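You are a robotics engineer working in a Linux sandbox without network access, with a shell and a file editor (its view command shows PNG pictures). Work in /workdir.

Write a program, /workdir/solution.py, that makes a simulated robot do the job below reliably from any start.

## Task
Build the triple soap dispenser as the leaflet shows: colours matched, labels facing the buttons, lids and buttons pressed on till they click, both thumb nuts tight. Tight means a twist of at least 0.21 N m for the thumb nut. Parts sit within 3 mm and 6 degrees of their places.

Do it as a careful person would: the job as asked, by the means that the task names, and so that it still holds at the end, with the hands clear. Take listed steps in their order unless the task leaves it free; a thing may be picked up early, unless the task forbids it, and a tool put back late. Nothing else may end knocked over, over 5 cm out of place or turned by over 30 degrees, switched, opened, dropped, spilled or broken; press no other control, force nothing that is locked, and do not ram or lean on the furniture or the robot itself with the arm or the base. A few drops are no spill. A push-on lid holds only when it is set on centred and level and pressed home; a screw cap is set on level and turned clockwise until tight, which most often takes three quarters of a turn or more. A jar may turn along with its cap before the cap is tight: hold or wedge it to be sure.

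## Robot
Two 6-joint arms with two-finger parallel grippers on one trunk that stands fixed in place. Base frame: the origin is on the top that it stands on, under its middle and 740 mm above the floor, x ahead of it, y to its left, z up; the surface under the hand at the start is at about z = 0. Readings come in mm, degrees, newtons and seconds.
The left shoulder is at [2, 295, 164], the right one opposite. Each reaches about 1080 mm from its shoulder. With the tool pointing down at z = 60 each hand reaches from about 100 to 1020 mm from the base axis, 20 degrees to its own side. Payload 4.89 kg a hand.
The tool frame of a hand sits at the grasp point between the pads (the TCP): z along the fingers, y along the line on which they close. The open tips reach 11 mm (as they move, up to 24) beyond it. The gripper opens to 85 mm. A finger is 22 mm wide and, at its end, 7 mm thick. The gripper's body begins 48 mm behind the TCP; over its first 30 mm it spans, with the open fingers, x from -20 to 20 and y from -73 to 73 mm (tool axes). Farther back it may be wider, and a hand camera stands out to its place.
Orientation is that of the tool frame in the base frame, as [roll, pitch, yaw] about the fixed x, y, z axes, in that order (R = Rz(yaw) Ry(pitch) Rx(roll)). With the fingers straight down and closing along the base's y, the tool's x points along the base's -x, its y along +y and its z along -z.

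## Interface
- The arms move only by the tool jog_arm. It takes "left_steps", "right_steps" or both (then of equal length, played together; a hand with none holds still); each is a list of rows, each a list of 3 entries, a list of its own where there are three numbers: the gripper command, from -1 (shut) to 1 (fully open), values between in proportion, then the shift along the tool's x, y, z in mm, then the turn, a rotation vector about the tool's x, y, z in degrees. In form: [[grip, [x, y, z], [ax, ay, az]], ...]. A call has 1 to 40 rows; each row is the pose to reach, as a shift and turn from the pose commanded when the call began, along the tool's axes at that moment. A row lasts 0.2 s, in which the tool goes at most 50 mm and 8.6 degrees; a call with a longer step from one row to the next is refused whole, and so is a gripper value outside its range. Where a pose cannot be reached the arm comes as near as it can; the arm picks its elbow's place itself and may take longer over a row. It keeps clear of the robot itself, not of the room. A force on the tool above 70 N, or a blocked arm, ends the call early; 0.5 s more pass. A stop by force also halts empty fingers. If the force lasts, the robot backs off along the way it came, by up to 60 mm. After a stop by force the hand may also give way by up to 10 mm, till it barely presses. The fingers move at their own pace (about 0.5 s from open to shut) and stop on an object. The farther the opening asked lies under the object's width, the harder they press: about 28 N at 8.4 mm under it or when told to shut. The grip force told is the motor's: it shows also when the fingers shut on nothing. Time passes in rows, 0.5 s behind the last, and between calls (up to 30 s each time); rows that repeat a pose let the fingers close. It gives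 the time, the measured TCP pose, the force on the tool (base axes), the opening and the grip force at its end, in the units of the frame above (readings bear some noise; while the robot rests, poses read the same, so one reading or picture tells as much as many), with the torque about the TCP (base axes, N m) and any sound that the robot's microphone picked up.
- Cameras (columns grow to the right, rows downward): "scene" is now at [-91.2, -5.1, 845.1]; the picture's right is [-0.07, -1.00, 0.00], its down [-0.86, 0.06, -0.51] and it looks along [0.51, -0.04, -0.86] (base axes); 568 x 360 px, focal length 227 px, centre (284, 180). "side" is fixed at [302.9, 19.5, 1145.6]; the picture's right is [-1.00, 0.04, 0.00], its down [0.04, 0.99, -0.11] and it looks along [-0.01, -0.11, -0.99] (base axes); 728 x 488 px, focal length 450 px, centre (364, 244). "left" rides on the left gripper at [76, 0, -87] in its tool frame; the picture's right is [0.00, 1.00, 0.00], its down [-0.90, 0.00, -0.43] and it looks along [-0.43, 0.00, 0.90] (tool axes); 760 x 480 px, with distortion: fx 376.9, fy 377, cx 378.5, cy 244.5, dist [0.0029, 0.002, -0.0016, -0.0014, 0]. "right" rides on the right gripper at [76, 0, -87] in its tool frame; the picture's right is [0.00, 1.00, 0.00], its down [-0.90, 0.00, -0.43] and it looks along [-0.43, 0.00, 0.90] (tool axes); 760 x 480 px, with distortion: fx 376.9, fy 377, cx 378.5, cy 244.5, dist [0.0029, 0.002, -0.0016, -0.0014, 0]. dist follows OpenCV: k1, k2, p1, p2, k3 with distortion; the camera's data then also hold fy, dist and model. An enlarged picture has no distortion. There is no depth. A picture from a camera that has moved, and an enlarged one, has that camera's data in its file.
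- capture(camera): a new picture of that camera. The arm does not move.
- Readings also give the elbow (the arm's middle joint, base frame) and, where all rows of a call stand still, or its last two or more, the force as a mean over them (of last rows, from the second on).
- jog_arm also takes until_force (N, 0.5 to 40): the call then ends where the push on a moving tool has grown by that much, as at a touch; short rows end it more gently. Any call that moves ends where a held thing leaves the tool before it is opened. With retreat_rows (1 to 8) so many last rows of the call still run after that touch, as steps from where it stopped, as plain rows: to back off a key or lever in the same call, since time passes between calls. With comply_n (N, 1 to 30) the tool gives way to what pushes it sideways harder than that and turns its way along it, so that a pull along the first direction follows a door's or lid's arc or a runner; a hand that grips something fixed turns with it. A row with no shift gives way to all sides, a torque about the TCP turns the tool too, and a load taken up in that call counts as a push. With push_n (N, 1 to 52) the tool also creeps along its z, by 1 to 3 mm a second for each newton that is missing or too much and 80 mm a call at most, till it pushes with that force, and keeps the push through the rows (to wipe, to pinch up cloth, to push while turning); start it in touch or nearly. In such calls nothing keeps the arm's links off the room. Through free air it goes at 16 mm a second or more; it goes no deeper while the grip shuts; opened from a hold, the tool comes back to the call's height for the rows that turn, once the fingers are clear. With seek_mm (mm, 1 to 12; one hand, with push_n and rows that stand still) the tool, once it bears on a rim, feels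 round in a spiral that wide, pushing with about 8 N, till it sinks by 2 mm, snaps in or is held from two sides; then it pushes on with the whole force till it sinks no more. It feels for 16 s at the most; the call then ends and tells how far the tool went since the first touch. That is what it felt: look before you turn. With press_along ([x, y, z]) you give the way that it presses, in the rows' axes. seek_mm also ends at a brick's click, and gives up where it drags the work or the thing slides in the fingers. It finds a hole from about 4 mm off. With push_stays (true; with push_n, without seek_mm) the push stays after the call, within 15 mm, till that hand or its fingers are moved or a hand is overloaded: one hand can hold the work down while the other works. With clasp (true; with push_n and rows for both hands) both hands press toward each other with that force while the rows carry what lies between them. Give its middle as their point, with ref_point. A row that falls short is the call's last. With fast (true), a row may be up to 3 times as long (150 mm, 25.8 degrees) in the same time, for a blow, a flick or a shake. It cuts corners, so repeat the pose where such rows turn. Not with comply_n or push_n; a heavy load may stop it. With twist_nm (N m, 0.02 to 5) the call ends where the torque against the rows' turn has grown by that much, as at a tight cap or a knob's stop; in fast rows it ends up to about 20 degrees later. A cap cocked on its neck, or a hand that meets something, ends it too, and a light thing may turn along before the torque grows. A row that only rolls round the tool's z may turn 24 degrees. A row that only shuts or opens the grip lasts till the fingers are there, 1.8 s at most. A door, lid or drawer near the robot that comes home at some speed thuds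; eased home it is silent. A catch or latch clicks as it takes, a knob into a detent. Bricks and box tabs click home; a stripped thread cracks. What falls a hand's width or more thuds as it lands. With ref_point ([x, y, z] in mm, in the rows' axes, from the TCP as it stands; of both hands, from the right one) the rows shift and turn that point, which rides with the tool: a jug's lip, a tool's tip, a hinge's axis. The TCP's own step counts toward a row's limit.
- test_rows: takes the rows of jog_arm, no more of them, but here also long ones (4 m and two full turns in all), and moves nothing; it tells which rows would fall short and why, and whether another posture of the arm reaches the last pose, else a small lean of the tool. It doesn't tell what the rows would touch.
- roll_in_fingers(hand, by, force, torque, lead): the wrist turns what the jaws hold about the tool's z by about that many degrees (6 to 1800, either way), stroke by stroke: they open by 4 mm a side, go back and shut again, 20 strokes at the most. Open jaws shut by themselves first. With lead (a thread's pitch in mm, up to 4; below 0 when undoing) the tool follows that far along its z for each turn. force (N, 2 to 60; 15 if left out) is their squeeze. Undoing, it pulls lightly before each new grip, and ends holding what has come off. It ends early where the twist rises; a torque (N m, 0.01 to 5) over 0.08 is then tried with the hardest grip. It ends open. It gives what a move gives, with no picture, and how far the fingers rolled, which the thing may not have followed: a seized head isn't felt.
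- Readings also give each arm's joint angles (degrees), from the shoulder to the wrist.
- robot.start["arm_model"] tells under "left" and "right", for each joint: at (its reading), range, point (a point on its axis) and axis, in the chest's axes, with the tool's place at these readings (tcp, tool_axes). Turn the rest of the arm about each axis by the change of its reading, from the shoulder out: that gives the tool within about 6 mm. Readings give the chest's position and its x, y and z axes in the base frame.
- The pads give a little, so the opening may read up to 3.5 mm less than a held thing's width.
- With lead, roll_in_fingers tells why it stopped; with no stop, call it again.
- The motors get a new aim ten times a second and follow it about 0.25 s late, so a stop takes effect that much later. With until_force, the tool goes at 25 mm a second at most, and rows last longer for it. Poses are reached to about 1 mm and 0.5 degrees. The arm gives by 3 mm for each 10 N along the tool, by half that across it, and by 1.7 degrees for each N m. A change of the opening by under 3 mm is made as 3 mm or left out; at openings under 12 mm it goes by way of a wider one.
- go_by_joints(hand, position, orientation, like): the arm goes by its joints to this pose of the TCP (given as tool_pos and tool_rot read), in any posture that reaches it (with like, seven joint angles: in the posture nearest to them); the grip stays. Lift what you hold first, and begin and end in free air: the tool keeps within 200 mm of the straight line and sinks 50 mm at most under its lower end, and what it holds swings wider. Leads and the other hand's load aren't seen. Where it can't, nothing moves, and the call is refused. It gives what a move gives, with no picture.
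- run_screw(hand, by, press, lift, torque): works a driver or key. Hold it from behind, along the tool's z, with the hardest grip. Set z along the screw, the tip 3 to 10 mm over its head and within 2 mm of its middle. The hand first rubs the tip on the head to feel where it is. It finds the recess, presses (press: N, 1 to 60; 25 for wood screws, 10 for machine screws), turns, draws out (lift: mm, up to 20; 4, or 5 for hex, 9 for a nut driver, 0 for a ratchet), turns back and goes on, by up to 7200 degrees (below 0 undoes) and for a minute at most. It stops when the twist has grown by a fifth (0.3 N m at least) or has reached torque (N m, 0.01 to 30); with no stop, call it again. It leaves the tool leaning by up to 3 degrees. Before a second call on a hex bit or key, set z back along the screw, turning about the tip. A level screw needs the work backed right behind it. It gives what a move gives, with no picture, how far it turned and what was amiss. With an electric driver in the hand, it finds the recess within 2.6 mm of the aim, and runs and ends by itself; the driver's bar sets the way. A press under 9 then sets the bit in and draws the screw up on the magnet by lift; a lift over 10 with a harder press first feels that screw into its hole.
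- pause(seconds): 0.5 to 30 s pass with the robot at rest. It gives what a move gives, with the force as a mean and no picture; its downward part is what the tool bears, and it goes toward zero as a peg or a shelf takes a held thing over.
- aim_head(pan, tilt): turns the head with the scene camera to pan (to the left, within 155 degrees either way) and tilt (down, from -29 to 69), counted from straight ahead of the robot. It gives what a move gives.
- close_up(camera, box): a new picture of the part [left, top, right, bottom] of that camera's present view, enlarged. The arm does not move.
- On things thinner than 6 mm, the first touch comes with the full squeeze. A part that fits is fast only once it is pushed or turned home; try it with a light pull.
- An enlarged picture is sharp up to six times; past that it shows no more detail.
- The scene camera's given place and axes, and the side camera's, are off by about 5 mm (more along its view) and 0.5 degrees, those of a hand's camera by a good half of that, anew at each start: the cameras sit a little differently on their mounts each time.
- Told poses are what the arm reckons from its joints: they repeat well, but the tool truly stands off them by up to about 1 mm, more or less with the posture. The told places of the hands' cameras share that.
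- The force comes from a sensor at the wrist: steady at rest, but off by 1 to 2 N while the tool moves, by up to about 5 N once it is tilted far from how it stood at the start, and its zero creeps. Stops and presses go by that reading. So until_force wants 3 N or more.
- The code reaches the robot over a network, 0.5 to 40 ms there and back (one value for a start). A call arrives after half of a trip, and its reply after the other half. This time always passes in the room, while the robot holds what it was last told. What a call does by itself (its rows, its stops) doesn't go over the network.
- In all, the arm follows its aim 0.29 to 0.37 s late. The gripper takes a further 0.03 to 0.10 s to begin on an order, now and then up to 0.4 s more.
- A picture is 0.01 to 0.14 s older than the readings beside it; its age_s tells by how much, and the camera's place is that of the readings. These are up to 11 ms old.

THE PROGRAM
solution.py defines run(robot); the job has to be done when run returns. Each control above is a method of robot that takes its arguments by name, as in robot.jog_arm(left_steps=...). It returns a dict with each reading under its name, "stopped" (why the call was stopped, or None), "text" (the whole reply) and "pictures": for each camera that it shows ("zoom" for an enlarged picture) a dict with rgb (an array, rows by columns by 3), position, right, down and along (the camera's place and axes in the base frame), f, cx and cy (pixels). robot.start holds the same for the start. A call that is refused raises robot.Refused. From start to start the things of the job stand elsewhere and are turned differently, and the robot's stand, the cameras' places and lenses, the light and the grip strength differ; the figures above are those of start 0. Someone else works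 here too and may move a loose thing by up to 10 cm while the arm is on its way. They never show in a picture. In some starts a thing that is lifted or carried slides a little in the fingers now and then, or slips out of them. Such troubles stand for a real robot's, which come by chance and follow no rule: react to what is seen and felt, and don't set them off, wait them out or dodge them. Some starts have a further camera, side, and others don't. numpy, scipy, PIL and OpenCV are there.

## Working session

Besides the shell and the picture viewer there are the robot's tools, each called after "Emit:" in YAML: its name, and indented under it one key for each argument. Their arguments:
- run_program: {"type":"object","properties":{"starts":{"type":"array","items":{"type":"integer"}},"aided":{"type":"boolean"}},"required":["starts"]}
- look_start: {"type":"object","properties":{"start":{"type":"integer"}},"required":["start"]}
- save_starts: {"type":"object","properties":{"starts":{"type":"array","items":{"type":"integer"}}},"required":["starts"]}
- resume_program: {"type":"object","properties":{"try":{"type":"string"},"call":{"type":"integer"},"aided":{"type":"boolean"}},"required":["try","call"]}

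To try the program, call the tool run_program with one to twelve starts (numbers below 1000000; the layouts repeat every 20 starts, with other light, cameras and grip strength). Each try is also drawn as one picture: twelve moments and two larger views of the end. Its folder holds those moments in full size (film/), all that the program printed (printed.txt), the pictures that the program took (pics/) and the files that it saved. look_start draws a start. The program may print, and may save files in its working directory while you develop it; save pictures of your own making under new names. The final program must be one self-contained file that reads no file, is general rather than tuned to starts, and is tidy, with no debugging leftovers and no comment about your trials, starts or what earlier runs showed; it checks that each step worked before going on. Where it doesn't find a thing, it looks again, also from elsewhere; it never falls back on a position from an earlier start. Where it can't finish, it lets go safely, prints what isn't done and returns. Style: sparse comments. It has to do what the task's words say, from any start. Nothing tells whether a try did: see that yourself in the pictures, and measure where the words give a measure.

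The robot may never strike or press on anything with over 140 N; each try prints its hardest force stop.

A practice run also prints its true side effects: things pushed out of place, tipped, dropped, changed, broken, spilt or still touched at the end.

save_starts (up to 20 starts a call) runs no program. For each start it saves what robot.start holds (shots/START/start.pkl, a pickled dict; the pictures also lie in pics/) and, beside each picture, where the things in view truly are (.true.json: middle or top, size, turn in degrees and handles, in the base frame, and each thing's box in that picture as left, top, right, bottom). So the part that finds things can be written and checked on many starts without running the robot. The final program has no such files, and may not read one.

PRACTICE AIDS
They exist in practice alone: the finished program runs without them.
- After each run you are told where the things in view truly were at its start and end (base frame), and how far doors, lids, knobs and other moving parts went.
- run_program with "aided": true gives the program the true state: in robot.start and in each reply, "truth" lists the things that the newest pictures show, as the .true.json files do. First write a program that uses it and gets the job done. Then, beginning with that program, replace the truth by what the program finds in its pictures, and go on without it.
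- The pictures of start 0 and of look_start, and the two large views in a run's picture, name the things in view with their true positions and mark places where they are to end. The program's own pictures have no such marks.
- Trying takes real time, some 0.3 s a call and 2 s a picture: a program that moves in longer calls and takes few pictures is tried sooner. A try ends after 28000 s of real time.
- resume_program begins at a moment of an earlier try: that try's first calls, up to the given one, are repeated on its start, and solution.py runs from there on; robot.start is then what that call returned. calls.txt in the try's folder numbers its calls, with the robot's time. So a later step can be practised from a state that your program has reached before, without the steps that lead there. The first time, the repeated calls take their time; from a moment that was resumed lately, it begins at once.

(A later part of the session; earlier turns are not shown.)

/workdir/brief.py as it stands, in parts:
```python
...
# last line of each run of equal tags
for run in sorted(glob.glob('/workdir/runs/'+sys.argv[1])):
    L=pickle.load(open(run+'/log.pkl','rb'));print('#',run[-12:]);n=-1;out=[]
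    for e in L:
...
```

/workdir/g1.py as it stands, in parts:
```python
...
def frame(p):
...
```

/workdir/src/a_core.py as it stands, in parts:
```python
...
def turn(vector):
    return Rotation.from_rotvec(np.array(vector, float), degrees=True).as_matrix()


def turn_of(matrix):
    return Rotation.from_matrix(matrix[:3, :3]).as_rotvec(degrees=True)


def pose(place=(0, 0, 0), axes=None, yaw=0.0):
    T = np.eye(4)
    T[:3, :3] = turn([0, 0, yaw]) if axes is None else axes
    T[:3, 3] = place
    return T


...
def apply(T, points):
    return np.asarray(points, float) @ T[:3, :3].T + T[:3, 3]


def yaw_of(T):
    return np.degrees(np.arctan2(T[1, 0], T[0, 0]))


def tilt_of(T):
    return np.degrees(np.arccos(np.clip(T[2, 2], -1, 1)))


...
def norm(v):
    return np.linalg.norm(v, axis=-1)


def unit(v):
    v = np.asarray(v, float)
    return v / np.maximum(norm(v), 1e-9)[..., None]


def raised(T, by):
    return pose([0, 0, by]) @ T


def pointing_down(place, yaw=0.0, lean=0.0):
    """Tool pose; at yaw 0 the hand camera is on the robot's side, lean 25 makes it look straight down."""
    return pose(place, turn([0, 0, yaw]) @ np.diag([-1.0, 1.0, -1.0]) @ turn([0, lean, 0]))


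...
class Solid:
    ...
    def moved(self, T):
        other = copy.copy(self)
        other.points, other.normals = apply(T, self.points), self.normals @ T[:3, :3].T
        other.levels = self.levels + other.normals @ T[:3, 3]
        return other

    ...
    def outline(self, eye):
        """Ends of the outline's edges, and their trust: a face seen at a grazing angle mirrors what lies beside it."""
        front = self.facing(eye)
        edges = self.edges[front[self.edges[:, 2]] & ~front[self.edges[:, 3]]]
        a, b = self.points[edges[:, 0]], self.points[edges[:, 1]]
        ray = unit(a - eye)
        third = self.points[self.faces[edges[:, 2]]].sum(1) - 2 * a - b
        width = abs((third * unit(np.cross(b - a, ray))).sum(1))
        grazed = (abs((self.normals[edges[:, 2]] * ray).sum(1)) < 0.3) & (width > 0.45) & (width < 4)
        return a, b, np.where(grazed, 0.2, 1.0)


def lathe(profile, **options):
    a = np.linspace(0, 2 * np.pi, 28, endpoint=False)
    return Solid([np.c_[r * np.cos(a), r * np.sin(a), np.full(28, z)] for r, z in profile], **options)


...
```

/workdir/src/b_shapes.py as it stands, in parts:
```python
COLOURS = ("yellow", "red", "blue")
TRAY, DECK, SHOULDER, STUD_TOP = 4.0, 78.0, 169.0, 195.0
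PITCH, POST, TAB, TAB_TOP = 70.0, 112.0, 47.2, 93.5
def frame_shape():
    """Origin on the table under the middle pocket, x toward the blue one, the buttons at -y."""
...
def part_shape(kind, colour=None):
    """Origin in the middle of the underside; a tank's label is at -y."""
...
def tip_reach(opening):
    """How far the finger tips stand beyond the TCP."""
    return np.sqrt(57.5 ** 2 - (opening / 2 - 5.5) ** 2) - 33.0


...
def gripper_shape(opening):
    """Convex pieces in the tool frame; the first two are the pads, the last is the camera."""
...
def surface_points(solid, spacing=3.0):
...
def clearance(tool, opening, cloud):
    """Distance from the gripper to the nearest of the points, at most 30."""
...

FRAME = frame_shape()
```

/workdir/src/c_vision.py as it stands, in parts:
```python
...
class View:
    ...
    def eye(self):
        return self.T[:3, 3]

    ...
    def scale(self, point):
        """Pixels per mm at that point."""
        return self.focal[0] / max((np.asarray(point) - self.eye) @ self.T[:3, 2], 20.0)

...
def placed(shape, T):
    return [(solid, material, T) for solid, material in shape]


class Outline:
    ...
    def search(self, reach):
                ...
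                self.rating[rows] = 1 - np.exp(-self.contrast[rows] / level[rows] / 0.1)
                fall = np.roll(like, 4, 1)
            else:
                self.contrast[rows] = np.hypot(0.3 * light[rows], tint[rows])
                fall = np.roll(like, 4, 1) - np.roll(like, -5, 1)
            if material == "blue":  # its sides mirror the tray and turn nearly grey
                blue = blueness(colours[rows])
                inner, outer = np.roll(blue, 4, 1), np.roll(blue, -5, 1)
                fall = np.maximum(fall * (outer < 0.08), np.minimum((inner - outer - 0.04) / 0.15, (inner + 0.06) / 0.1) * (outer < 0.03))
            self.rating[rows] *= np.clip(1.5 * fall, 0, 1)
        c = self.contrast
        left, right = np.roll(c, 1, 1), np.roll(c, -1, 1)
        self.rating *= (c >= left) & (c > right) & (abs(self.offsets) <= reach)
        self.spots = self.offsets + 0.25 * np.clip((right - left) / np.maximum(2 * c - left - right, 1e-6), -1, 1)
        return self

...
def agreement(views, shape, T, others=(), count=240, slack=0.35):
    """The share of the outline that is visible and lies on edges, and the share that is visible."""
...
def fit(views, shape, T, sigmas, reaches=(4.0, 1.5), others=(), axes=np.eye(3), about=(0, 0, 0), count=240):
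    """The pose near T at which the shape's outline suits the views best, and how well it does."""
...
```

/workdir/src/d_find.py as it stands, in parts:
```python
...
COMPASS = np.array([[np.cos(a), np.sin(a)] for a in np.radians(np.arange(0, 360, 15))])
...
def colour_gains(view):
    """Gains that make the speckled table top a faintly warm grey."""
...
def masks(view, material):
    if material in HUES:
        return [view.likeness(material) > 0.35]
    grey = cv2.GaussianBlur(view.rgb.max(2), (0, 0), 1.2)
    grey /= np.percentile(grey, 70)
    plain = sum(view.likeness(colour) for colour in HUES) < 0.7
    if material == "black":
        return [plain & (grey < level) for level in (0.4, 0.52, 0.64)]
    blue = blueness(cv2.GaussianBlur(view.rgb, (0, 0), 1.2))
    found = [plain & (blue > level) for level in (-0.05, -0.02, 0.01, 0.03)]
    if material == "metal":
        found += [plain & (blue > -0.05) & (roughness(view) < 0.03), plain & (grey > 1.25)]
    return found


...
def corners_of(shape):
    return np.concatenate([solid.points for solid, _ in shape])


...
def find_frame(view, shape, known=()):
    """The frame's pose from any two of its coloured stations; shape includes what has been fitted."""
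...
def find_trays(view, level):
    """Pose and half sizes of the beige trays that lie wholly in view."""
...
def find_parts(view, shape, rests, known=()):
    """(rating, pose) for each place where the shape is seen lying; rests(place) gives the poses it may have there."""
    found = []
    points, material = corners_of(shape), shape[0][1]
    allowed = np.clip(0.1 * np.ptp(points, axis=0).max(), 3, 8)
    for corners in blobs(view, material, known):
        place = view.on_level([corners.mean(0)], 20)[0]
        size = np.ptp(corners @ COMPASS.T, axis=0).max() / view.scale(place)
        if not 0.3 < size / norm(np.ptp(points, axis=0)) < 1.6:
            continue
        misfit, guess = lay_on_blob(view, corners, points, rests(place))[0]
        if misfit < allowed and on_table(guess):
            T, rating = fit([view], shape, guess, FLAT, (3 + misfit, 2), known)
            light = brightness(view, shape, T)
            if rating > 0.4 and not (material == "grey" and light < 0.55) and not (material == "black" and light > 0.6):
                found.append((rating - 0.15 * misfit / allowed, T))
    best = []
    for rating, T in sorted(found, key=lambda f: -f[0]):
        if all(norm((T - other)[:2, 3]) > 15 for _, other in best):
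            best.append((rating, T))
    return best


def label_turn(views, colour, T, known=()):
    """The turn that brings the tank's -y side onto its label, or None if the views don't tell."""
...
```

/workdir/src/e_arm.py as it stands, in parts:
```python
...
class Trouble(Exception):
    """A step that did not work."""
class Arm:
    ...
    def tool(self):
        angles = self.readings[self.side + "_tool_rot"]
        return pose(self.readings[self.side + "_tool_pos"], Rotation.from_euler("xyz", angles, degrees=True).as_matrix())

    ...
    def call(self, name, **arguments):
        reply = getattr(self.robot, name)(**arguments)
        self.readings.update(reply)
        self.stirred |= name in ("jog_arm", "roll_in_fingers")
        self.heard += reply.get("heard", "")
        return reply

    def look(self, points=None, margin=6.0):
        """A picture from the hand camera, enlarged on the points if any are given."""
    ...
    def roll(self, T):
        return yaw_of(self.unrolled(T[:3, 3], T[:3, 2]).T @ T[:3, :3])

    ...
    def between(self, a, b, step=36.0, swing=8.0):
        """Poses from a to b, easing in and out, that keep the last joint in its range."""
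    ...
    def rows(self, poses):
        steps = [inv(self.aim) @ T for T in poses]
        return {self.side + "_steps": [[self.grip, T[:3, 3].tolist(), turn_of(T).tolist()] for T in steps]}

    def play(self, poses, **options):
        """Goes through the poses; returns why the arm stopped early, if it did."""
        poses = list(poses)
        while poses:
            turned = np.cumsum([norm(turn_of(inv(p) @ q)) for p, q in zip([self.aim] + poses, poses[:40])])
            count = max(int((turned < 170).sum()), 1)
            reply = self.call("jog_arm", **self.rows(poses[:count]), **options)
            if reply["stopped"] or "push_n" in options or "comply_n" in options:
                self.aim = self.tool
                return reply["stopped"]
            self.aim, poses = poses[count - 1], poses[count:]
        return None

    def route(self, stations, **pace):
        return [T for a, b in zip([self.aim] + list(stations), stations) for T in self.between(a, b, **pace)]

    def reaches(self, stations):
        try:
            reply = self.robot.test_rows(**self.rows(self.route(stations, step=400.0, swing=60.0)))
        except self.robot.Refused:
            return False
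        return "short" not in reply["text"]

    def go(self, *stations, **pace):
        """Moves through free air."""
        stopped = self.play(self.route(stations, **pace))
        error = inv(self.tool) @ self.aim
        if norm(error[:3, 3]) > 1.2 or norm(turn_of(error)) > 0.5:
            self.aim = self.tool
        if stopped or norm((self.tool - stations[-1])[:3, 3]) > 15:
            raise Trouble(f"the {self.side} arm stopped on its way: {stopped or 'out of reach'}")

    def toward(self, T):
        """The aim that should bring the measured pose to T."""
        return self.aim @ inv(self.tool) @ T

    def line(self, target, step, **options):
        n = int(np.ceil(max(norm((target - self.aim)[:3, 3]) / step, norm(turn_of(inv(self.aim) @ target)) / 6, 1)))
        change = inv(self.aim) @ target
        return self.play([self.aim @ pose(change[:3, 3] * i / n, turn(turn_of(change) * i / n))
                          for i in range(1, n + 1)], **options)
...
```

```bash
cd /workdir && python3 - <<'E'
s=open('src/c_vision.py').read()
s=s.replace('''fall = np.maximum(fall * (outer < 0.08), np.minimum((inner - outer - 0.04) / 0.15, (inner + 0.06) / 0.1) * (outer < 0.03))''','''faint = np.minimum((inner - outer - 0.04) / 0.15, (inner + 0.06) / 0.1)
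                fall = np.maximum(fall * (outer < 0.08), faint * (outer < 0.03))''')
open('src/c_vision.py','w').write(s)
s=open('src/b_shapes.py').read()
s=s.replace('''        grazed = (abs((self.normals[edges[:, 2]] * ray).sum(1)) < 0.3) & (width > 0.45) & (width < 4)''','''        grazed = (abs((self.normals[edges[:, 2]] * ray).sum(1)) < np.where(width < 4, 0.3, 0.2)) & (width > 0.45)''')
s=s.replace('''FRAME = frame_shape()''','''FRAME = frame_shape()
HOLDER = lathe([(14, 0), (14, 28)])''')
open('src/b_shapes.py','w').write(s)
s=open('src/d_find.py').read()
s=s.replace('''if rating > 0.4 and not (material == "grey" and light < 0.55) and not (material == "black" and light > 0.6):''','''if rating > 0.35 and not (material == "grey" and light < 0.55) and not (material == "black" and light > 0.7):''')
s=s.replace('for level in (0.4, 0.52, 0.64)]','for level in (0.4, 0.52, 0.64, 0.74)]')
open('src/d_find.py','w').write(s)

s=open('src/e_arm.py').read()
a=s.index('    def play(self')
s=s[:a]+'''    def play(self, poses, **options):
        """Goes through the poses; returns why the arm stopped early, if it did."""
        poses = list(poses)
        while poses:
            turned = np.cumsum([norm(turn_of(inv(p) @ q)) for p, q in zip([self.aim] + poses, poses[:40])])
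            count = max(int((turned < 170).sum()), 1)
            stopped = self.call("jog_arm", **self.rows(poses[:count]), **options)["stopped"]
            if stopped:
                self.aim = self.tool
                return stopped
            self.aim, poses = poses[count - 1], poses[count:]
        return None

    def route(self, stations, **pace):
        return [T for a, b in zip([self.aim] + list(stations), stations) for T in self.between(a, b, **pace)]

    def reaches(self, stations):
        try:
            reply = self.robot.test_rows(**self.rows(self.route(stations, step=400.0, swing=60.0)))
        except self.robot.Refused:
            return False
        return "short" not in reply["text"]

    def go(self, *stations, **pace):
        """Moves through free air."""
        for _ in range(2):
            stopped = self.play(self.route(stations, **pace))
            error = inv(self.tool) @ stations[-1]
            if not stopped and norm(error[:3, 3]) < 1.5 and norm(turn_of(error)) < 0.7:
                return
            self.aim, stations = self.tool, stations[-1:]
            if stopped or norm(error[:3, 3]) > 30:
                break
        if stopped or norm(error[:3, 3]) > 8:
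            raise Trouble(f"the {self.side} arm stopped on its way: {stopped or 'out of reach'}")

    def toward(self, T):
        """The aim that brings the measured pose nearest to T; the arm moves in whole mm and half degrees."""
        spin = turn(np.round(2 * turn_of(T @ inv(self.tool))) / 2)
        return pose(self.aim[:3, 3] + np.round((T - self.tool)[:3, 3]), spin @ self.aim[:3, :3])

    def line(self, target, step, **options):
        start, change = self.aim, inv(self.aim) @ target
        n = int(np.ceil(max(norm(change[:3, 3]) / step, norm(turn_of(change)) / 6, 1)))
        return self.play([start @ pose(change[:3, 3] * i / n, turn(turn_of(change) * i / n))
                          for i in range(1, n + 1)], **options)

    def sink(self, depth, step=2.0, force=5.0):
        """Goes straight down; tells whether it touched something."""
        start, height = self.aim, self.tool[2, 3]
        stopped = self.line(raised(start, -depth), step, until_force=force)
        if stopped:
            self.aim = raised(start, self.tool[2, 3] - height)
        return bool(stopped)

    def bear_down(self, force, zero, stride=3.0):
        """One step toward pressing down with that force, giving way to what pushes sideways."""
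        felt = self.force - zero
        aside = np.clip(0.2 * felt[:2], -1.2, 1.2) * (norm(felt[:2]) > 1.2)
        self.play([pose([*aside, -np.clip(0.4 * (force - felt[2]), -30, stride)]) @ self.aim])
        return (self.force - zero)[2]

    def open(self, width):
        self.grip = float(np.clip(width / 42.5 - 1, -1, 1))
        for _ in range(3):
            self.play([self.aim])
            if abs(self.opening - width) < 3.5 if width else self.readings[self.side + "_grasp_force"] > 10:
                return


'''
open('src/e_arm.py','w').write(s)
E
cat > src/f_job.py <<'E'
# ---------------------------------------------------------------- the job

# width, tips: where the fingers take it; entry: how deep it slides into its seat; push: how hard; period: its symmetry
Kind = namedtuple("Kind", "width tips grip_yaws grip_shifts entry push period")
ANY_YAW = range(0, 360, 15)
KINDS = {
    "nozzle": Kind(24.0, 32.5, ANY_YAW, (0,), 28, 8, 15),
    "valve": Kind(12.6, 20.5, ANY_YAW, (0,), 17, 22, 15),
    "tank": Kind(52.0, 47.0, (0, 90, 180, 270), (0,), 14, 8, 360),
    "lid": Kind(18.0, 13.5, range(0, 360, 45), (0,), 6, 9, 90),
    "button": Kind(40.0, 9.0, (90, 270), (-3.5, 3.5), 16, 9, 180),
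    "bar": Kind(26.0, -4.0, (0, 180), (35,), 26, 8, 180),
    "nut": Kind(30.0, 2.5, ANY_YAW, (0,), 18, 4, 15),
}
STEPS = ([("nozzle", None, [x, 0, DECK - 28]) for x in (-PITCH, 0, PITCH)]
         + [("valve", None, [x, 0, DECK - 2]) for x in (-PITCH, 0, PITCH)]
         + [(kind, colour, [(k - 1) * PITCH, y, z])
            for kind, y, z in (("tank", 0, DECK), ("lid", 0, DECK + 66), ("button", -TAB, DECK))
            for k, colour in enumerate(COLOURS)]
         + [("bar", None, [0, 0, SHOULDER])]
         + [("nut", None, [x, 0, SHOULDER + 8]) for x in (-POST, POST)])
LEANS = (0, 15, -15, 25, -25, 35, -35)


class Part:
    def __init__(self, kind, colour, T):
        self.kind, self.colour, self.T = kind, colour, T
        self.shape, self.spec = part_shape(kind, colour), KINDS[kind]
        self.cloud = np.concatenate([surface_points(solid) for solid, _ in self.shape])
        self.corners = corners_of(self.shape)
        self.labelled = kind != "tank"

    def grasps(self, lean):
        """Tool poses in the part's frame from which it can be fitted."""
        tips = self.spec.tips + 6.1 * abs(np.sin(np.radians(lean))) + 4.75 * (1 - np.cos(np.radians(lean)))
        return [pointing_down([0, 0, tips], yaw, lean) @ pose([shift, 0, -tip_reach(self.spec.width)])
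                for yaw in self.spec.grip_yaws for shift in self.spec.grip_shifts]


class Job:
    def __init__(self, robot):
        readings = dict(robot.start)
        self.arms = [Arm(robot, side, readings) for side in ("left", "right")]
        self.frame = None
        self.trays, self.holders = [], []
        self.loose = []
        self.fitted = []  # their poses are relative to the frame

    # ------------------------------------------------------------ what is where

    def assembly(self, without=None):
        return FRAME + [(solid.moved(part.T), material) for part in self.fitted if part is not without
                        for solid, material in part.shape]

    def bodies(self, without=None, frame=True):
        found = placed(self.assembly(without), self.frame) if frame and self.frame is not None else []
        for part in self.loose:
            found += placed(part.shape, part.T) if part is not without else []
        for arm in self.arms:
            found += placed(arm.holding.shape, arm.tool @ arm.held) if arm.holding not in (None, without) else []
        return found

    def obstacles(self, without=None):
        clouds = [apply(part.T, part.cloud) for part in self.loose if part is not without]
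        clouds += [surface_points(HOLDER) + place for place in self.holders]
        if self.frame is not None:
            clouds += [apply(self.frame, surface_points(solid)) for solid, _ in FRAME]
            clouds += [apply(self.frame @ part.T, part.cloud) for part in self.fitted if part is not without]
        return clouds

    def tray_depth(self, points):
        """How far the points lie inside a tray's edge."""
        return np.max([(half - abs(apply(inv(T), points)[..., :2])).min(-1) for T, half in self.trays], 0)

    def floor(self, place):
        return TRAY if len(self.trays) < 2 or self.tray_depth(place) > 0 else 0.0

    def rests(self, kind, place):
        z = self.floor(place) + (9 if kind == "bar" else 0)
        yaws = {"tank": range(0, 90, 10), "lid": range(0, 90, 10), "button": range(0, 180, 10), "bar": range(0, 180, 2)}
        return [pose([0, 0, z], yaw=a) for a in yaws.get(kind, [0])]

    def missing(self, kind, colour):
        have = self.loose + self.fitted + [arm.holding for arm in self.arms if arm.holding]
        return (sum(step[:2] == (kind, colour) for step in STEPS)
                - sum((part.kind, part.colour) == (kind, colour) for part in have))

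    def measure(self, part, view, reach=4.0):
        """Corrects a loose part's pose; gives how well the view bears it out."""
        sigmas = [reach, reach, 0.2, 0, 0, 4 * (part.spec.period > 15)]
        T, rating = fit([view], part.shape, part.T, sigmas, (reach, 2, 0.8), self.bodies(part), count=500)
        note('seen', part.kind, part.colour, rating, T[:3, 3], yaw_of(T), 'moved', (T - part.T)[:3, 3])  #D
        part.T = T
        return rating

    def take_stock(self, arm, view):
        """Forgets the parts that have left their places, and notes the missing ones that the view shows."""
        for part in list(self.loose):
            others = self.bodies(part)
            rating, seen = agreement([view], part.shape, part.T, others, slack=2.0)
            if rating < 0.25 and seen > 0.4 and view.scale(part.T[:3, 3]) > 0.7:
                note('gone', part.kind, part.colour, rating, seen)  #D
                self.loose.remove(part)
        for level in (-0.045, -0.07, -0.055):
            for T, half in find_trays(view, level):
                self.trays = [(T, half)] + [tray for tray in self.trays if norm((T - tray[0])[:3, 3]) > 200]
        known = self.bodies()
        found = [(rating, Part(kind, colour, T))
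                 for kind, colour in dict.fromkeys(step[:2] for step in STEPS) if self.missing(kind, colour)
                 for rating, T in find_parts(view, part_shape(kind, colour), functools.partial(self.rests, kind), known)]
        for rating, part in sorted(found, key=lambda f: -f[0]):
            free = all(norm((part.T - other.T)[:2, 3]) > 22 for other in self.loose)
            note('found', part.kind, part.colour, rating, part.T[:3, 3], free)  #D
            if free and self.missing(part.kind, part.colour) and rating > (0.3 if part.colour else 0.42):
                if rating > 0.7 or self.measure(part, arm.look(apply(part.T, part.corners), 12)) > 0.5:
                    self.loose.append(part)
                    if part.kind == "nozzle":
                        self.holders.append(part.T[:3, 3])

    def track_frame(self, view, close=False):
        shape, others = self.assembly(), self.bodies(frame=False)
        rating = 0.0
        if self.frame is not None:
            level = raised(self.frame, -self.frame[2, 3])
            sigmas, reaches = ([1.5, 1.5, 0.4, 0, 0, 0.1], (2, 0.8)) if close else ([3, 3, 0.4, 0, 0, 1], (4, 1.5))
            T, rating = fit([view], shape, level, sigmas, reaches, others, about=apply(inv(level), view.tool[:3, 3]),
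                            count=2400)
            note('frame', close, rating, T[:3, 3], yaw_of(T), 'moved', (T - self.frame)[:3, 3])  #D
        if rating < 0.45:
            T = None if close else find_frame(view, shape, others)
            if T is None:
                return False
        self.frame = T
        return True

    def track_held(self, arm, view):
        part = arm.holding
        sigmas = [2, 0.5, 0.15, 0, 0.5, 2 if part.kind == "lid" else 0.2]
        T, rating = fit([view], part.shape, view.tool @ arm.held, sigmas, (3, 1.5, 0.7), self.bodies(part),
                        view.tool[:3, :3], apply(inv(arm.held), [0, 0, 15]), count=600)
        held = inv(view.tool) @ T
        note('held', rating, held[:3, 3], 'moved', (held - arm.held)[:3, 3], turn_of(held @ inv(arm.held)))  #D
        arm.held = held

    # ------------------------------------------------------------ getting about

    def lookout(self, arm):
        return pointing_down([440, arm.sign * 310, 420], 0, 22)

    def travel(self, arm, target):
        """Parks the other arm, then goes up, across and down to the target."""
        other = self.arms[arm is self.arms[0]]
        if norm((other.aim - self.lookout(other))[:3, 3]) > 20:
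            other.go(*self.stations(other, other.aim, self.lookout(other)))
        arm.go(*self.stations(arm, arm.aim, target))

    def stations(self, arm, start, target):
        load = np.r_[[[0, 0, 30]], apply(arm.held, arm.holding.corners) if arm.holding else np.zeros((0, 3))]
        hang = max(-(load @ T[2, :3]).min() for T in (start, target))
        far = norm((target - start)[:2, 3]) > 12 or norm(turn_of(inv(start) @ target)) > 8
        level = max(start[2, 3], target[2, 3], STUD_TOP + 20 + hang if far else 0)
        return [raised(T, level - T[2, 3]) for T in (start, target) if level > T[2, 3] + 1] + [target]

    def pose_cost(self, arm, T, opening, clouds, watch=None):
        """How awkward it is to come straight down to that pose; infinite where it can't be done."""
        room = min(arm.room(raised(T, z)) for z in (0, 60, 130))
        if room < 8 or abs(apply(T, [0, 0, -arm.wrist_length])[1]) > max(500, abs(T[1, 3]) + 1):
            return np.inf
        cost = abs(arm.roll(T)) / 30 + max(0, 30 - room) / 3
        for cloud in clouds:
            if norm(cloud[:, :2] - T[:2, 3]).min() < 190:
                gap = min(clearance(raised(T, z), opening, cloud) for z in (0, 20, 50))
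                if gap < 1.5:
                    return np.inf
                cost += max(0, 13 - gap) ** 2 / 5
                if watch is not None:
                    ray = (raised(T, 25) @ arm.camera)[:3, 3] - watch
                    along = (cloud - watch) @ unit(ray)
                    beside = norm(np.cross(cloud - watch, unit(ray)))
                    cost += 6 * ((along > 20) & (along < norm(ray)) & (beside < 6)).any()
        return cost

    def seats(self, part, place):
        return [pose(place, yaw=a) for a in range(0, 360, part.spec.period)]

    def seat_cost(self, arm, part, seat, grasp, clouds):
        mouth = apply(self.frame @ seat, [0, 0, part.spec.entry])
        return self.pose_cost(arm, self.frame @ seat @ grasp, part.spec.width + 8, clouds, mouth)

    def can_descend(self, arm, T):
        return arm.reaches(self.stations(arm, arm.aim, raised(T, 130)) + [raised(T, 60), T])

    def plan(self, arm, part, place):
        """The best grasp by which the arm can take the part and fit it, leaning no more than it must."""
        clouds = self.obstacles(part)
        for lean in LEANS:
            options, memo = [], {}
            for grasp in part.grasps(lean):
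                cost = self.pose_cost(arm, part.T @ grasp, part.spec.width + 14, clouds)
                if cost < np.inf:
                    keys = {tuple(np.round(seat @ grasp, 2).ravel() + 0.0): seat for seat in self.seats(part, place)}
                    memo.update({key: self.seat_cost(arm, part, seat, grasp, clouds)
                                 for key, seat in keys.items() if key not in memo})
                    options.append((cost + min(memo[key] for key in keys), grasp))
            for cost, grasp in sorted(options, key=lambda o: o[0])[:4]:
                note('plan', lean, cost, arm.roll(part.T @ grasp), arm.room(part.T @ grasp))  #D
                if cost < np.inf and self.can_descend(arm, part.T @ grasp):
                    return grasp
        raise Trouble("it lies where the hand cannot take it")

    # ------------------------------------------------------------ steps

    def survey(self):
        for arm in self.arms:
            arm.go(raised(arm.aim, max(0, 340 - arm.aim[2, 3])), self.lookout(arm))
        for arm in reversed(self.arms):
            self.travel(arm, pointing_down([420, 0, 330], 0, 22))
            views = [arm.look()]
            self.travel(arm, self.lookout(arm))
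            views.append(arm.look())
            fingers = gripper_shape(round(arm.opening, 1))[:-3]
            for view in views:
                view.T, view.hands = arm.camera, []
            T, rating = fit(views, fingers, np.eye(4), [3, 3, 3, 0.05, 0.02, 0.1], (8, 4, 2, 1),
                            about=arm.camera[:3, 3], count=500)
            arm.mount = inv(arm.camera) @ inv(T) @ arm.camera
            arm.gains = colour_gains(views[1])
            note('mount', arm.side, rating, arm.mount[:3, 3], turn_of(arm.mount), arm.gains, arm.opening)  #D
            LOG.append(('cal', (arm.side, arm.mount, arm.gains, arm.camera), None))  #D
            for view in views:
                view.T, view.hands, view.maps = view.told @ arm.mount, placed(fingers, view.tool), {}
                view.rgb *= np.float32(arm.gains)
            self.track_frame(views[0])
            self.take_stock(arm, views[1])

    def search(self, kind, colour):
        """A loose part of that sort; looks about from several places if none is known."""
        places = [(440, 310, 420, 0), (420, 0, 330, 0), (400, 180, 260, 0), (400, 400, 260, 0), (400, 120, 300, 60)]
        for (x, y, z, yaw), arm in itertools.product(places, self.arms if kind in ("nozzle", "valve", "tank") else self.arms[::-1]):
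            parts = [part for part in self.loose if (part.kind, part.colour) == (kind, colour)]
            if parts:
                return parts[0]
            self.travel(arm, pointing_down([x, arm.sign * y, z], -arm.sign * yaw, 22))
            self.take_stock(arm, arm.look())
        raise Trouble("it is nowhere to be seen")

    def read_label(self, arm, part):
        views = []
        for yaw in (0, -90 * arm.sign, 60 * arm.sign):
            self.travel(arm, pointing_down(apply(part.T, [0, 0, 220]), yaw) @ pose([35, 0, 0]))
            views.append(arm.look(apply(part.T, part.corners), 15))
            self.confirm(part, views[-1])
            angle = label_turn(views, part.colour, part.T, self.bodies(part))
            note('label', angle)  #D
            if angle is not None:
                part.T, part.labelled = part.T @ pose(yaw=angle), True
                return
        raise Trouble("its label does not show")

    def confirm(self, part, view):
        if self.measure(part, view) < 0.45:
            self.loose.remove(part)
            raise Trouble("it is not where it was")

    def pick(self, arm, part, place):
        if not part.labelled:
            self.read_label(arm, part)
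        grasp = self.plan(arm, part, place)
        arm.grip = (part.spec.width + 14) / 42.5 - 1
        self.travel(arm, raised(part.T @ grasp, 245 - (part.T @ grasp)[2, 3]))
        self.take_stock(arm, arm.look())
        if part not in self.loose or self.pose_cost(arm, part.T @ grasp, arm.opening, self.obstacles(part)) == np.inf:
            raise Trouble("things have been moved")
        arm.go(raised(part.T @ grasp, 60))
        self.confirm(part, arm.look(apply(part.T, part.corners), 12))
        over = part.corners[:, 2].max() - part.spec.tips + 8
        arm.line(arm.toward(raised(part.T @ grasp, over)), 15)
        if arm.sink((arm.tool - part.T @ grasp)[2, 3], 4, 6):
            raise Trouble("the fingers met something")
        arm.open(0)
        note('grip', arm.opening, (arm.tool - part.T @ grasp)[:3, 3])  #D
        if abs(arm.opening - part.spec.width) > 2.5:
            raise Trouble("the grip missed")
        arm.holding, arm.held = part, inv(arm.tool) @ part.T
        arm.held[1, 3] = 0
        self.loose.remove(part)
        arm.go(raised(arm.aim, 60), step=15)
        self.track_held(arm, arm.look(apply(arm.tool @ arm.held, part.corners)))

    def lower(self, arm, level, push, zero):
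        """Feels the held part down until the tool is at that level; gives the height that is left."""
        def left():
            return arm.tool[2, 3] - level

        arm.sink(left() + 3)
        note('touch', left(), arm.force - zero)  #D
        lowest, idle, centre = left(), 0, arm.aim
        nudges = [radius * way for radius in (1.5, 3.0) for way in COMPASS[::4]]
        while left() > 1.3 and idle < 4 + len(nudges) and arm.opening > arm.holding.spec.width - 4:
            if idle < 4:
                arm.bear_down(push, zero)
                centre = arm.aim
            else:
                arm.play([pose([*nudges[idle - 4], 0]) @ centre])
            idle += 1
            if left() < lowest - 0.7:
                lowest, idle = left(), 0
            note('more', left(), arm.force - zero, idle)  #D
        return left()

    def let_go(self, arm, zero):
        part = arm.holding
        if norm(arm.force - zero) > 4:
            arm.bear_down(1.5, zero)
        arm.open(part.spec.width + 8)
        arm.holding = None
        arm.go(raised(arm.aim, 45), step=15)

    def set_down(self, arm):
        """Stands the held part on a free spot of a tray where the hand reaches it well."""
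        part, clouds = arm.holding, self.obstacles()
        spots = np.array([(x, arm.sign * y, TRAY) for x in range(250, 520, 15) for y in range(130, 480, 15)])
        space = np.minimum(cKDTree(np.concatenate(clouds)[:, :2]).query(spots[:, :2])[0], self.tray_depth(spots) + 10)
        merit = np.minimum(space, 80) + np.minimum(norm((spots - arm.base)[:, :2]), 300)
        for spot in spots[np.argsort(-merit)[:4]]:
            T = min((pose(spot, yaw=a) @ inv(arm.held) for a in ANY_YAW),
                    key=lambda T: self.pose_cost(arm, T, part.spec.width + 8, clouds))
            if self.can_descend(arm, T):
                break
        self.travel(arm, raised(T, 15))
        zero = arm.force
        arm.sink(20, 1.5, 4)
        part.T = arm.tool @ arm.held
        part.T = pose([*part.T[:2, 3], TRAY], yaw=yaw_of(part.T))
        self.loose.insert(0, part)
        self.let_go(arm, zero)

    def insert(self, arm, part, place):
        clouds, entry = self.obstacles(), part.spec.entry
        seat = min(self.seats(part, place), key=lambda s: self.seat_cost(arm, part, s, inv(arm.held), clouds))

        def goal(height):
            return raised(self.frame @ seat @ inv(arm.held), height)

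        self.travel(arm, goal(max(STUD_TOP + 20 - place[2], 60)))
        view = arm.look()
        self.track_held(arm, view)
        if not self.track_frame(view):
            raise Trouble("the frame is not in sight")
        arm.go(goal(entry + 14), step=20)
        view = arm.look(np.r_[apply(arm.tool @ arm.held, part.corners), apply(self.frame @ seat, part.corners)], 15)
        self.track_held(arm, view)
        self.track_frame(view, True)
        arm.line(arm.toward(goal(entry + 9)), 5)
        arm.line(arm.toward(goal(entry + 4)), 5)
        zero, arm.heard = arm.force, ""
        note('hover', (inv(self.frame @ seat) @ arm.tool @ arm.held)[:3, 3], zero)  #D
        if part.kind == "nut":
            arm.sink(entry + 8, 1.5, 4)
            note('touch', (arm.tool - goal(0))[:3, 3])  #D
            for by in (360, 720, 1800, 1800, 1800):
                reply = arm.call("roll_in_fingers", hand=arm.side, by=by, torque=0.3, lead=1.5)
                arm.aim = arm.tool
                note('roll', (arm.tool - goal(0))[:3, 3], reply['text'])  #D
                if reply['stopped']:
                    break
        else:
            left = self.lower(arm, goal(0)[2, 3], part.spec.push, zero)
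            note('down', left, (inv(self.frame @ seat) @ arm.tool @ arm.held)[:3, 3])  #D
        part.T = seat
        self.fitted.append(part)
        self.let_go(arm, zero)
        if part.kind in ("lid", "button", "valve"):
            self.press(arm, part)

    def press(self, arm, part):
        """Presses a fitted part home with the shut finger tips."""
        height, clouds = part.corners[:, 2].max() + tip_reach(0), self.obstacles(part)
        poses = [self.frame @ part.T @ pointing_down([0, 0, height], yaw) @ pose([shift, 0, 0])
                 for yaw in part.spec.grip_yaws for shift in part.spec.grip_shifts]
        T = min(poses, key=lambda T: self.pose_cost(arm, T, 0, clouds) + norm(turn_of(inv(arm.aim) @ T)))
        arm.grip = -1.0
        self.travel(arm, raised(T, part.spec.entry + 8))
        arm.line(arm.toward(raised(T, part.spec.entry + 3)), 5)
        zero = arm.force
        arm.sink(part.spec.entry + 8, 3)
        note('top', (arm.tool - T)[:3, 3], arm.opening)  #D
        for _ in range(20):
            felt = arm.bear_down(58, zero)
            note('press', (arm.tool - T)[:3, 3], arm.force - zero, arm.heard)  #D
            home = (arm.tool - T)[2, 3] < 1.2 and felt > 12 if part.kind == "valve" else "snap" in arm.heard
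            if home or felt > 55:
                break
        arm.go(raised(T, 30), step=15)

    def build(self):
        if self.frame is None:
            self.survey()
        for kind, colour, place in STEPS[len(self.fitted):]:
            for attempt in range(4):
                note('=====', kind, colour, place)  #D
                try:
                    part = self.search(kind, colour)
                    arm = self.arms[int(part.T[1, 3] < self.frame[1, 3])]
                    self.pick(arm, part, place)
                    if kind == "nut" and tilt_of(arm.held) < 175:
                        self.set_down(arm)
                        self.pick(arm, part, place)
                    self.insert(arm, part, place)
                    break
                except Trouble as trouble:
                    print(kind, colour, trouble)
                    note('TROUBLE', trouble)  #D
                    if any(arm.holding for arm in self.arms):
                        arm.look()
                        arm.holding = None
                        self.travel(arm, self.lookout(arm))
                        arm.look()
                        return
            else:
                return


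def run(robot):
    Job(robot).build()
E
cat > src/z_debug.py <<'E'


# ---- development only
import pickle as _pk, time as _tm, traceback as _tb, base64 as _b64
LOG = []
_J = []
def _pack(x):
    if isinstance(x, Part): return ('#part', {k: _pack(v) for k, v in x.__dict__.items() if k not in ('shape', 'spec', 'cloud', 'corners')})
    if isinstance(x, View): return ('#view', {k: v for k, v in x.__dict__.items() if k not in ('rgb', 'maps', 'hands')})
    if isinstance(x, Arm): return ('#arm', {k: _pack(v) for k, v in x.__dict__.items() if k not in ('robot', 'readings')})
    if isinstance(x, list): return [_pack(v) for v in x]
    return copy.deepcopy(x)
def _unpack(x, robot, readings):
    if isinstance(x, list): return [_unpack(v, robot, readings) for v in x]
    if isinstance(x, tuple) and len(x) == 2 and isinstance(x[0], str) and x[0][:1] == '#':
        d = {k: _unpack(v, robot, readings) for k, v in x[1].items()}
        o = Part(d['kind'], d['colour'], d['T']) if x[0] == '#part' else object.__new__(View if x[0] == '#view' else Arm)
        o.__dict__.update(d)
        if x[0] == '#arm': o.robot, o.readings = robot, readings
        return o
    return copy.deepcopy(x)
def _snap():
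    if _J: LOG.append(('state', {k: _pack(v) for k, v in _J[0].__dict__.items()}, None))
def _restore(state, robot, readings):
    job = object.__new__(Job); job.__dict__.update({k: _unpack(v, robot, readings) for k, v in state.items()}); return job
def note(*a):
    s = ' '.join(np.array2string(x, precision=2, suppress_small=True) if isinstance(x, np.ndarray) else f'{x:.2f}' if isinstance(x, float) else str(x) for x in a)
    LOG.append(('note', s, None))
    if a[0] == '=====': _snap()
class _Rec:
    def __init__(s, r): s.r = r; s.start = r.start; s.Refused = r.Refused; s.n = 0; s.keep('start', {}, r.start)
    def keep(s, name, k, rep):
        LOG.append((name, k, {a: (b if a != 'pictures' else {c: {x: y for x, y in p.items() if x != 'rgb'} for c, p in b.items()}) for a, b in rep.items()}))
    def __getattr__(s, name):
        def f(**k):
            if name in ('capture', 'close_up'): _snap()
            try: rep = getattr(s.r, name)(**k)
            except s.Refused as e:
                LOG.append(('refused', str(e), None)); raise
            s.keep(name, k, rep); return rep
        return f
STATE = None
def _main(job): job.build()
def run(robot):
    t = _tm.time(); robot = _Rec(robot)
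    try:
        _J.append(Job(robot) if STATE is None else _restore(_pk.loads(_b64.b64decode(STATE)), robot, dict(robot.start)))
        _main(_J[0])
    except Exception as e: note("CRASH", _tb.format_exc()); print("CRASH", repr(e))
    finally:
        _pk.dump(LOG, open('log.pkl', 'wb')); print('real', round(_tm.time() - t), 'cpu', round(_tm.process_time()))
E
cat > state.py <<'E'
# state.py RUN CALL : prints the STATE line for resuming after that call (last snapshot at or before it)
import pickle,sys,glob,base64
L=pickle.load(open(glob.glob('/workdir/runs/'+sys.argv[1])[0]+'/log.pkl','rb'));n=-1
for e in L:
    n+=e[2] is not None
    if n>int(sys.argv[2]): break
    if e[0]=='state': s=e[1]
print('STATE =',repr(base64.b64encode(pickle.dumps(s))))
E
cat > mk.sh <<'E'
#!/bin/bash
# mk.sh dev | final | resume RUN CALL [extra.py]
cd /workdir
if [ "$1" = final ]; then cat src/[a-y]_*.py | grep -v '#D$' > solution.py; else cat src/[a-z]_*.py > solution.py; fi
if [ "$1" = resume ]; then python3 state.py $2 $3 >> solution.py; [ -n "$4" ] && cat $4 >> solution.py; fi
[ "$1" = dev ] && [ -n "$2" ] && cat $2 >> solution.py
python3 -c "import ast;ast.parse(open('solution.py').read())"
E
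./mk.sh dev; python3 -m pyflakes solution.py 2>&1 | head
```

```text
python3.13: No module named pyflakes
```

Emit:
run_program:
  starts: [13,10,15]
  aided: true

```text
start 13: the program ran to its end; ended at 342 s after 251 calls; force stops 0; side effects: none; picture: runs/012_start13/film.png
truly, at the start (base frame, mm): dispenser frame middle [381.0, 19.0, 97.0], turned 32.0 degrees; dispenser nozzle middle [369.0, 405.0, 26.0], turned -92.0 degrees; rubber valve middle [284.0, 407.0, 20.0], turned -92.0 degrees; soap tank middle [466.0, 316.0, 40.0], turned -92.0 degrees; dispenser nozzle middle [366.0, 319.0, 26.0], turned -92.0 degrees; rubber valve middle [281.0, 321.0, 20.0], turned -92.0 degrees; soap tank middle [464.0, 230.0, 40.0], turned -92.0 degrees; dispenser nozzle middle [364.0, 233.0, 26.0], turned -92.0 degrees; rubber valve middle [279.0, 235.0, 20.0], turned -92.0 degrees; soap tank middle [469.0, 402.0, 40.0], turned -92.0 degrees; lock bar middle [489.0, -256.0, 17.0], turned -86.0 degrees; tank lid middle [421.0, -347.0, 16.0], turned -86.0 degrees; push button middle [344.0, -353.0, 17.0], turned -86.0 degrees; tank lid middle [407.0, -176.0, 16.0], turned -86.0 degrees; push button middle [337.0, -268.0, 17.0], turned -86.0 degrees; tank lid middle [414.0, -262.0, 16.0], turned -86.0 degrees
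truly, at the end (base frame, mm): dispenser frame middle [381.0, 19.0, 97.0], turned 32.0 degrees; dispenser nozzle middle [320.0, -18.0, 72.0], turned 134.0 degrees; rubber valve middle [381.0, 19.0, 92.0], turned -149.0 degrees; soap tank middle [466.0, 316.0, 40.0], turned -92.0 degrees; dispenser nozzle middle [440.0, 56.0, 72.0], turned -105.0 degrees; rubber valve middle [441.0, 56.0, 92.0], turned -119.0 degrees; soap tank middle [464.0, 230.0, 40.0], turned -92.0 degrees; dispenser nozzle middle [380.0, 19.0, 72.0], turned -89.0 degrees; rubber valve middle [320.0, -18.0, 92.0], turned 165.0 degrees; soap tank middle [469.0, 402.0, 40.0], turned -92.0 degrees; lock bar middle [489.0, -256.0, 17.0], turned -86.0 degrees; tank lid middle [421.0, -347.0, 16.0], turned -86.0 degrees; push button middle [344.0, -353.0, 17.0], turned -86.0 degrees; tank lid middle [407.0, -176.0, 16.0], turned -86.0 degrees; push button middle [337.0, -268.0, 17.0], turned -86.0 degrees; tank lid middle [414.0, -262.0, 16.0], turned -86.0 degrees
tank yellow its label does not show
tank yellow its label does not show
tank yellow its label does not show
tank yellow its label does not show
real 347 cpu 28

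start 10: the program ran to its end; ended at 877 s after 611 calls; force stops 0; side effects: none; picture: runs/012_start10/film.png
truly, at the start (base frame, mm): dispenser frame middle [297.0, -18.0, 97.0], turned -169.0 degrees; dispenser nozzle middle [291.0, 426.0, 26.0], turned -95.0 degrees; rubber valve middle [206.0, 433.0, 20.0], turned -95.0 degrees; soap tank middle [383.0, 331.0, 40.0], turned -95.0 degrees; dispenser nozzle middle [283.0, 340.0, 26.0], turned -95.0 degrees; rubber valve middle [198.0, 347.0, 20.0], turned -95.0 degrees; soap tank middle [375.0, 245.0, 40.0], turned -95.0 degrees; dispenser nozzle middle [276.0, 254.0, 26.0], turned -95.0 degrees; rubber valve middle [191.0, 262.0, 20.0], turned -95.0 degrees; soap tank middle [390.0, 417.0, 40.0], turned -95.0 degrees; lock bar middle [413.0, -311.0, 17.0], turned -90.0 degrees; tank lid middle [337.0, -397.0, 16.0], turned -90.0 degrees; push button middle [260.0, -396.0, 17.0], turned -90.0 degrees; tank lid middle [338.0, -225.0, 16.0], turned -90.0 degrees; push button middle [261.0, -310.0, 17.0], turned -90.0 degrees; tank lid middle [338.0, -311.0, 16.0], turned -90.0 degrees
truly, at the end (base frame, mm): dispenser frame middle [293.0, -25.0, 97.0], turned -174.0 degrees; dispenser nozzle middle [362.0, -18.0, 72.0], turned 148.0 degrees; rubber valve middle [224.0, -33.0, 92.0], turned -90.0 degrees; soap tank middle [363.0, -17.0, 114.0], turned -174.0 degrees; dispenser nozzle middle [293.0, -24.0, 72.0], turned 86.0 degrees; rubber valve middle [292.0, -24.0, 92.0], turned -138.0 degrees; soap tank middle [293.0, -25.0, 114.0], turned -174.0 degrees; dispenser nozzle middle [224.0, -33.0, 72.0], turned 166.0 degrees; rubber valve middle [363.0, -18.0, 92.0], turned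 -167.0 degrees; soap tank middle [224.0, -32.0, 114.0], turned -174.0 degrees; lock bar middle [293.0, -24.0, 173.0], turned 6.0 degrees; tank lid middle [363.0, -17.0, 156.0], turned -84.0 degrees; push button middle [357.0, 29.0, 91.0], turned 6.0 degrees; tank lid middle [293.0, -25.0, 156.0], turned -83.0 degrees; push button middle [288.0, 22.0, 91.0], turned 6.0 degrees; tank lid middle [224.0, -32.0, 156.0], turned -84.0 degrees
real 962 cpu 59

start 15: the program ran to its end; ended at 255 s after 179 calls; force stops 0; side effects: none; picture: runs/012_start15/film.png
truly, at the start (base frame, mm): dispenser frame middle [336.0, -45.0, 97.0], turned 83.0 degrees; dispenser nozzle middle [270.0, 353.0, 26.0], turned -85.0 degrees; rubber valve middle [185.0, 345.0, 20.0], turned -85.0 degrees; soap tank middle [377.0, 275.0, 40.0], turned -85.0 degrees; dispenser nozzle middle [277.0, 267.0, 26.0], turned -85.0 degrees; rubber valve middle [192.0, 260.0, 20.0], turned -85.0 degrees; soap tank middle [384.0, 190.0, 40.0], turned -85.0 degrees; dispenser nozzle middle [284.0, 181.0, 26.0], turned -85.0 degrees; rubber valve middle [200.0, 174.0, 20.0], turned -85.0 degrees; soap tank middle [369.0, 361.0, 40.0], turned -85.0 degrees; lock bar middle [433.0, -371.0, 17.0], turned -87.0 degrees; tank lid middle [362.0, -460.0, 16.0], turned -87.0 degrees; push button middle [285.0, -463.0, 17.0], turned -87.0 degrees; tank lid middle [354.0, -288.0, 16.0], turned -87.0 degrees; push button middle [281.0, -377.0, 17.0], turned -87.0 degrees; tank lid middle [358.0, -374.0, 16.0], turned -87.0 degrees
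truly, at the end (base frame, mm): dispenser frame middle [336.0, -45.0, 97.0], turned 83.0 degrees; dispenser nozzle middle [328.0, -114.0, 72.0], turned -108.0 degrees; rubber valve middle [328.0, -114.0, 92.0], turned -17.0 degrees; soap tank middle [377.0, 275.0, 40.0], turned -85.0 degrees; dispenser nozzle middle [336.0, -44.0, 72.0], turned -137.0 degrees; rubber valve middle [336.0, -45.0, 92.0], turned -92.0 degrees; soap tank middle [384.0, 190.0, 40.0], turned -85.0 degrees; dispenser nozzle middle [345.0, 25.0, 72.0], turned -108.0 degrees; rubber valve middle [200.0, 174.0, 20.0], turned -85.0 degrees; soap tank middle [369.0, 361.0, 40.0], turned -85.0 degrees; lock bar middle [433.0, -371.0, 17.0], turned -87.0 degrees; tank lid middle [362.0, -460.0, 16.0], turned -87.0 degrees; push button middle [285.0, -463.0, 17.0], turned -87.0 degrees; tank lid middle [354.0, -288.0, 16.0], turned -87.0 degrees; push button middle [281.0, -377.0, 17.0], turned -87.0 degrees; tank lid middle [358.0, -374.0, 16.0], turned -87.0 degrees
valve None the left arm stopped on its way: stopped in row 13 (left hand): the arm was blocked (forearm on something outside); the commanded pose is now the measured one
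valve None the left arm stopped on its way: stopped in row 5 (left hand): the arm was blocked (forearm on something outside); the commanded pose is now the measured one
valve None the left arm stopped on its way: stopped in row 5 (left hand): the arm was blocked (forearm on something outside); the commanded pose is now the measured one
valve None the left arm stopped on its way: stopped in row 5 (left hand): the arm was blocked; the commanded pose is now the measured one
real 257 cpu 25
```

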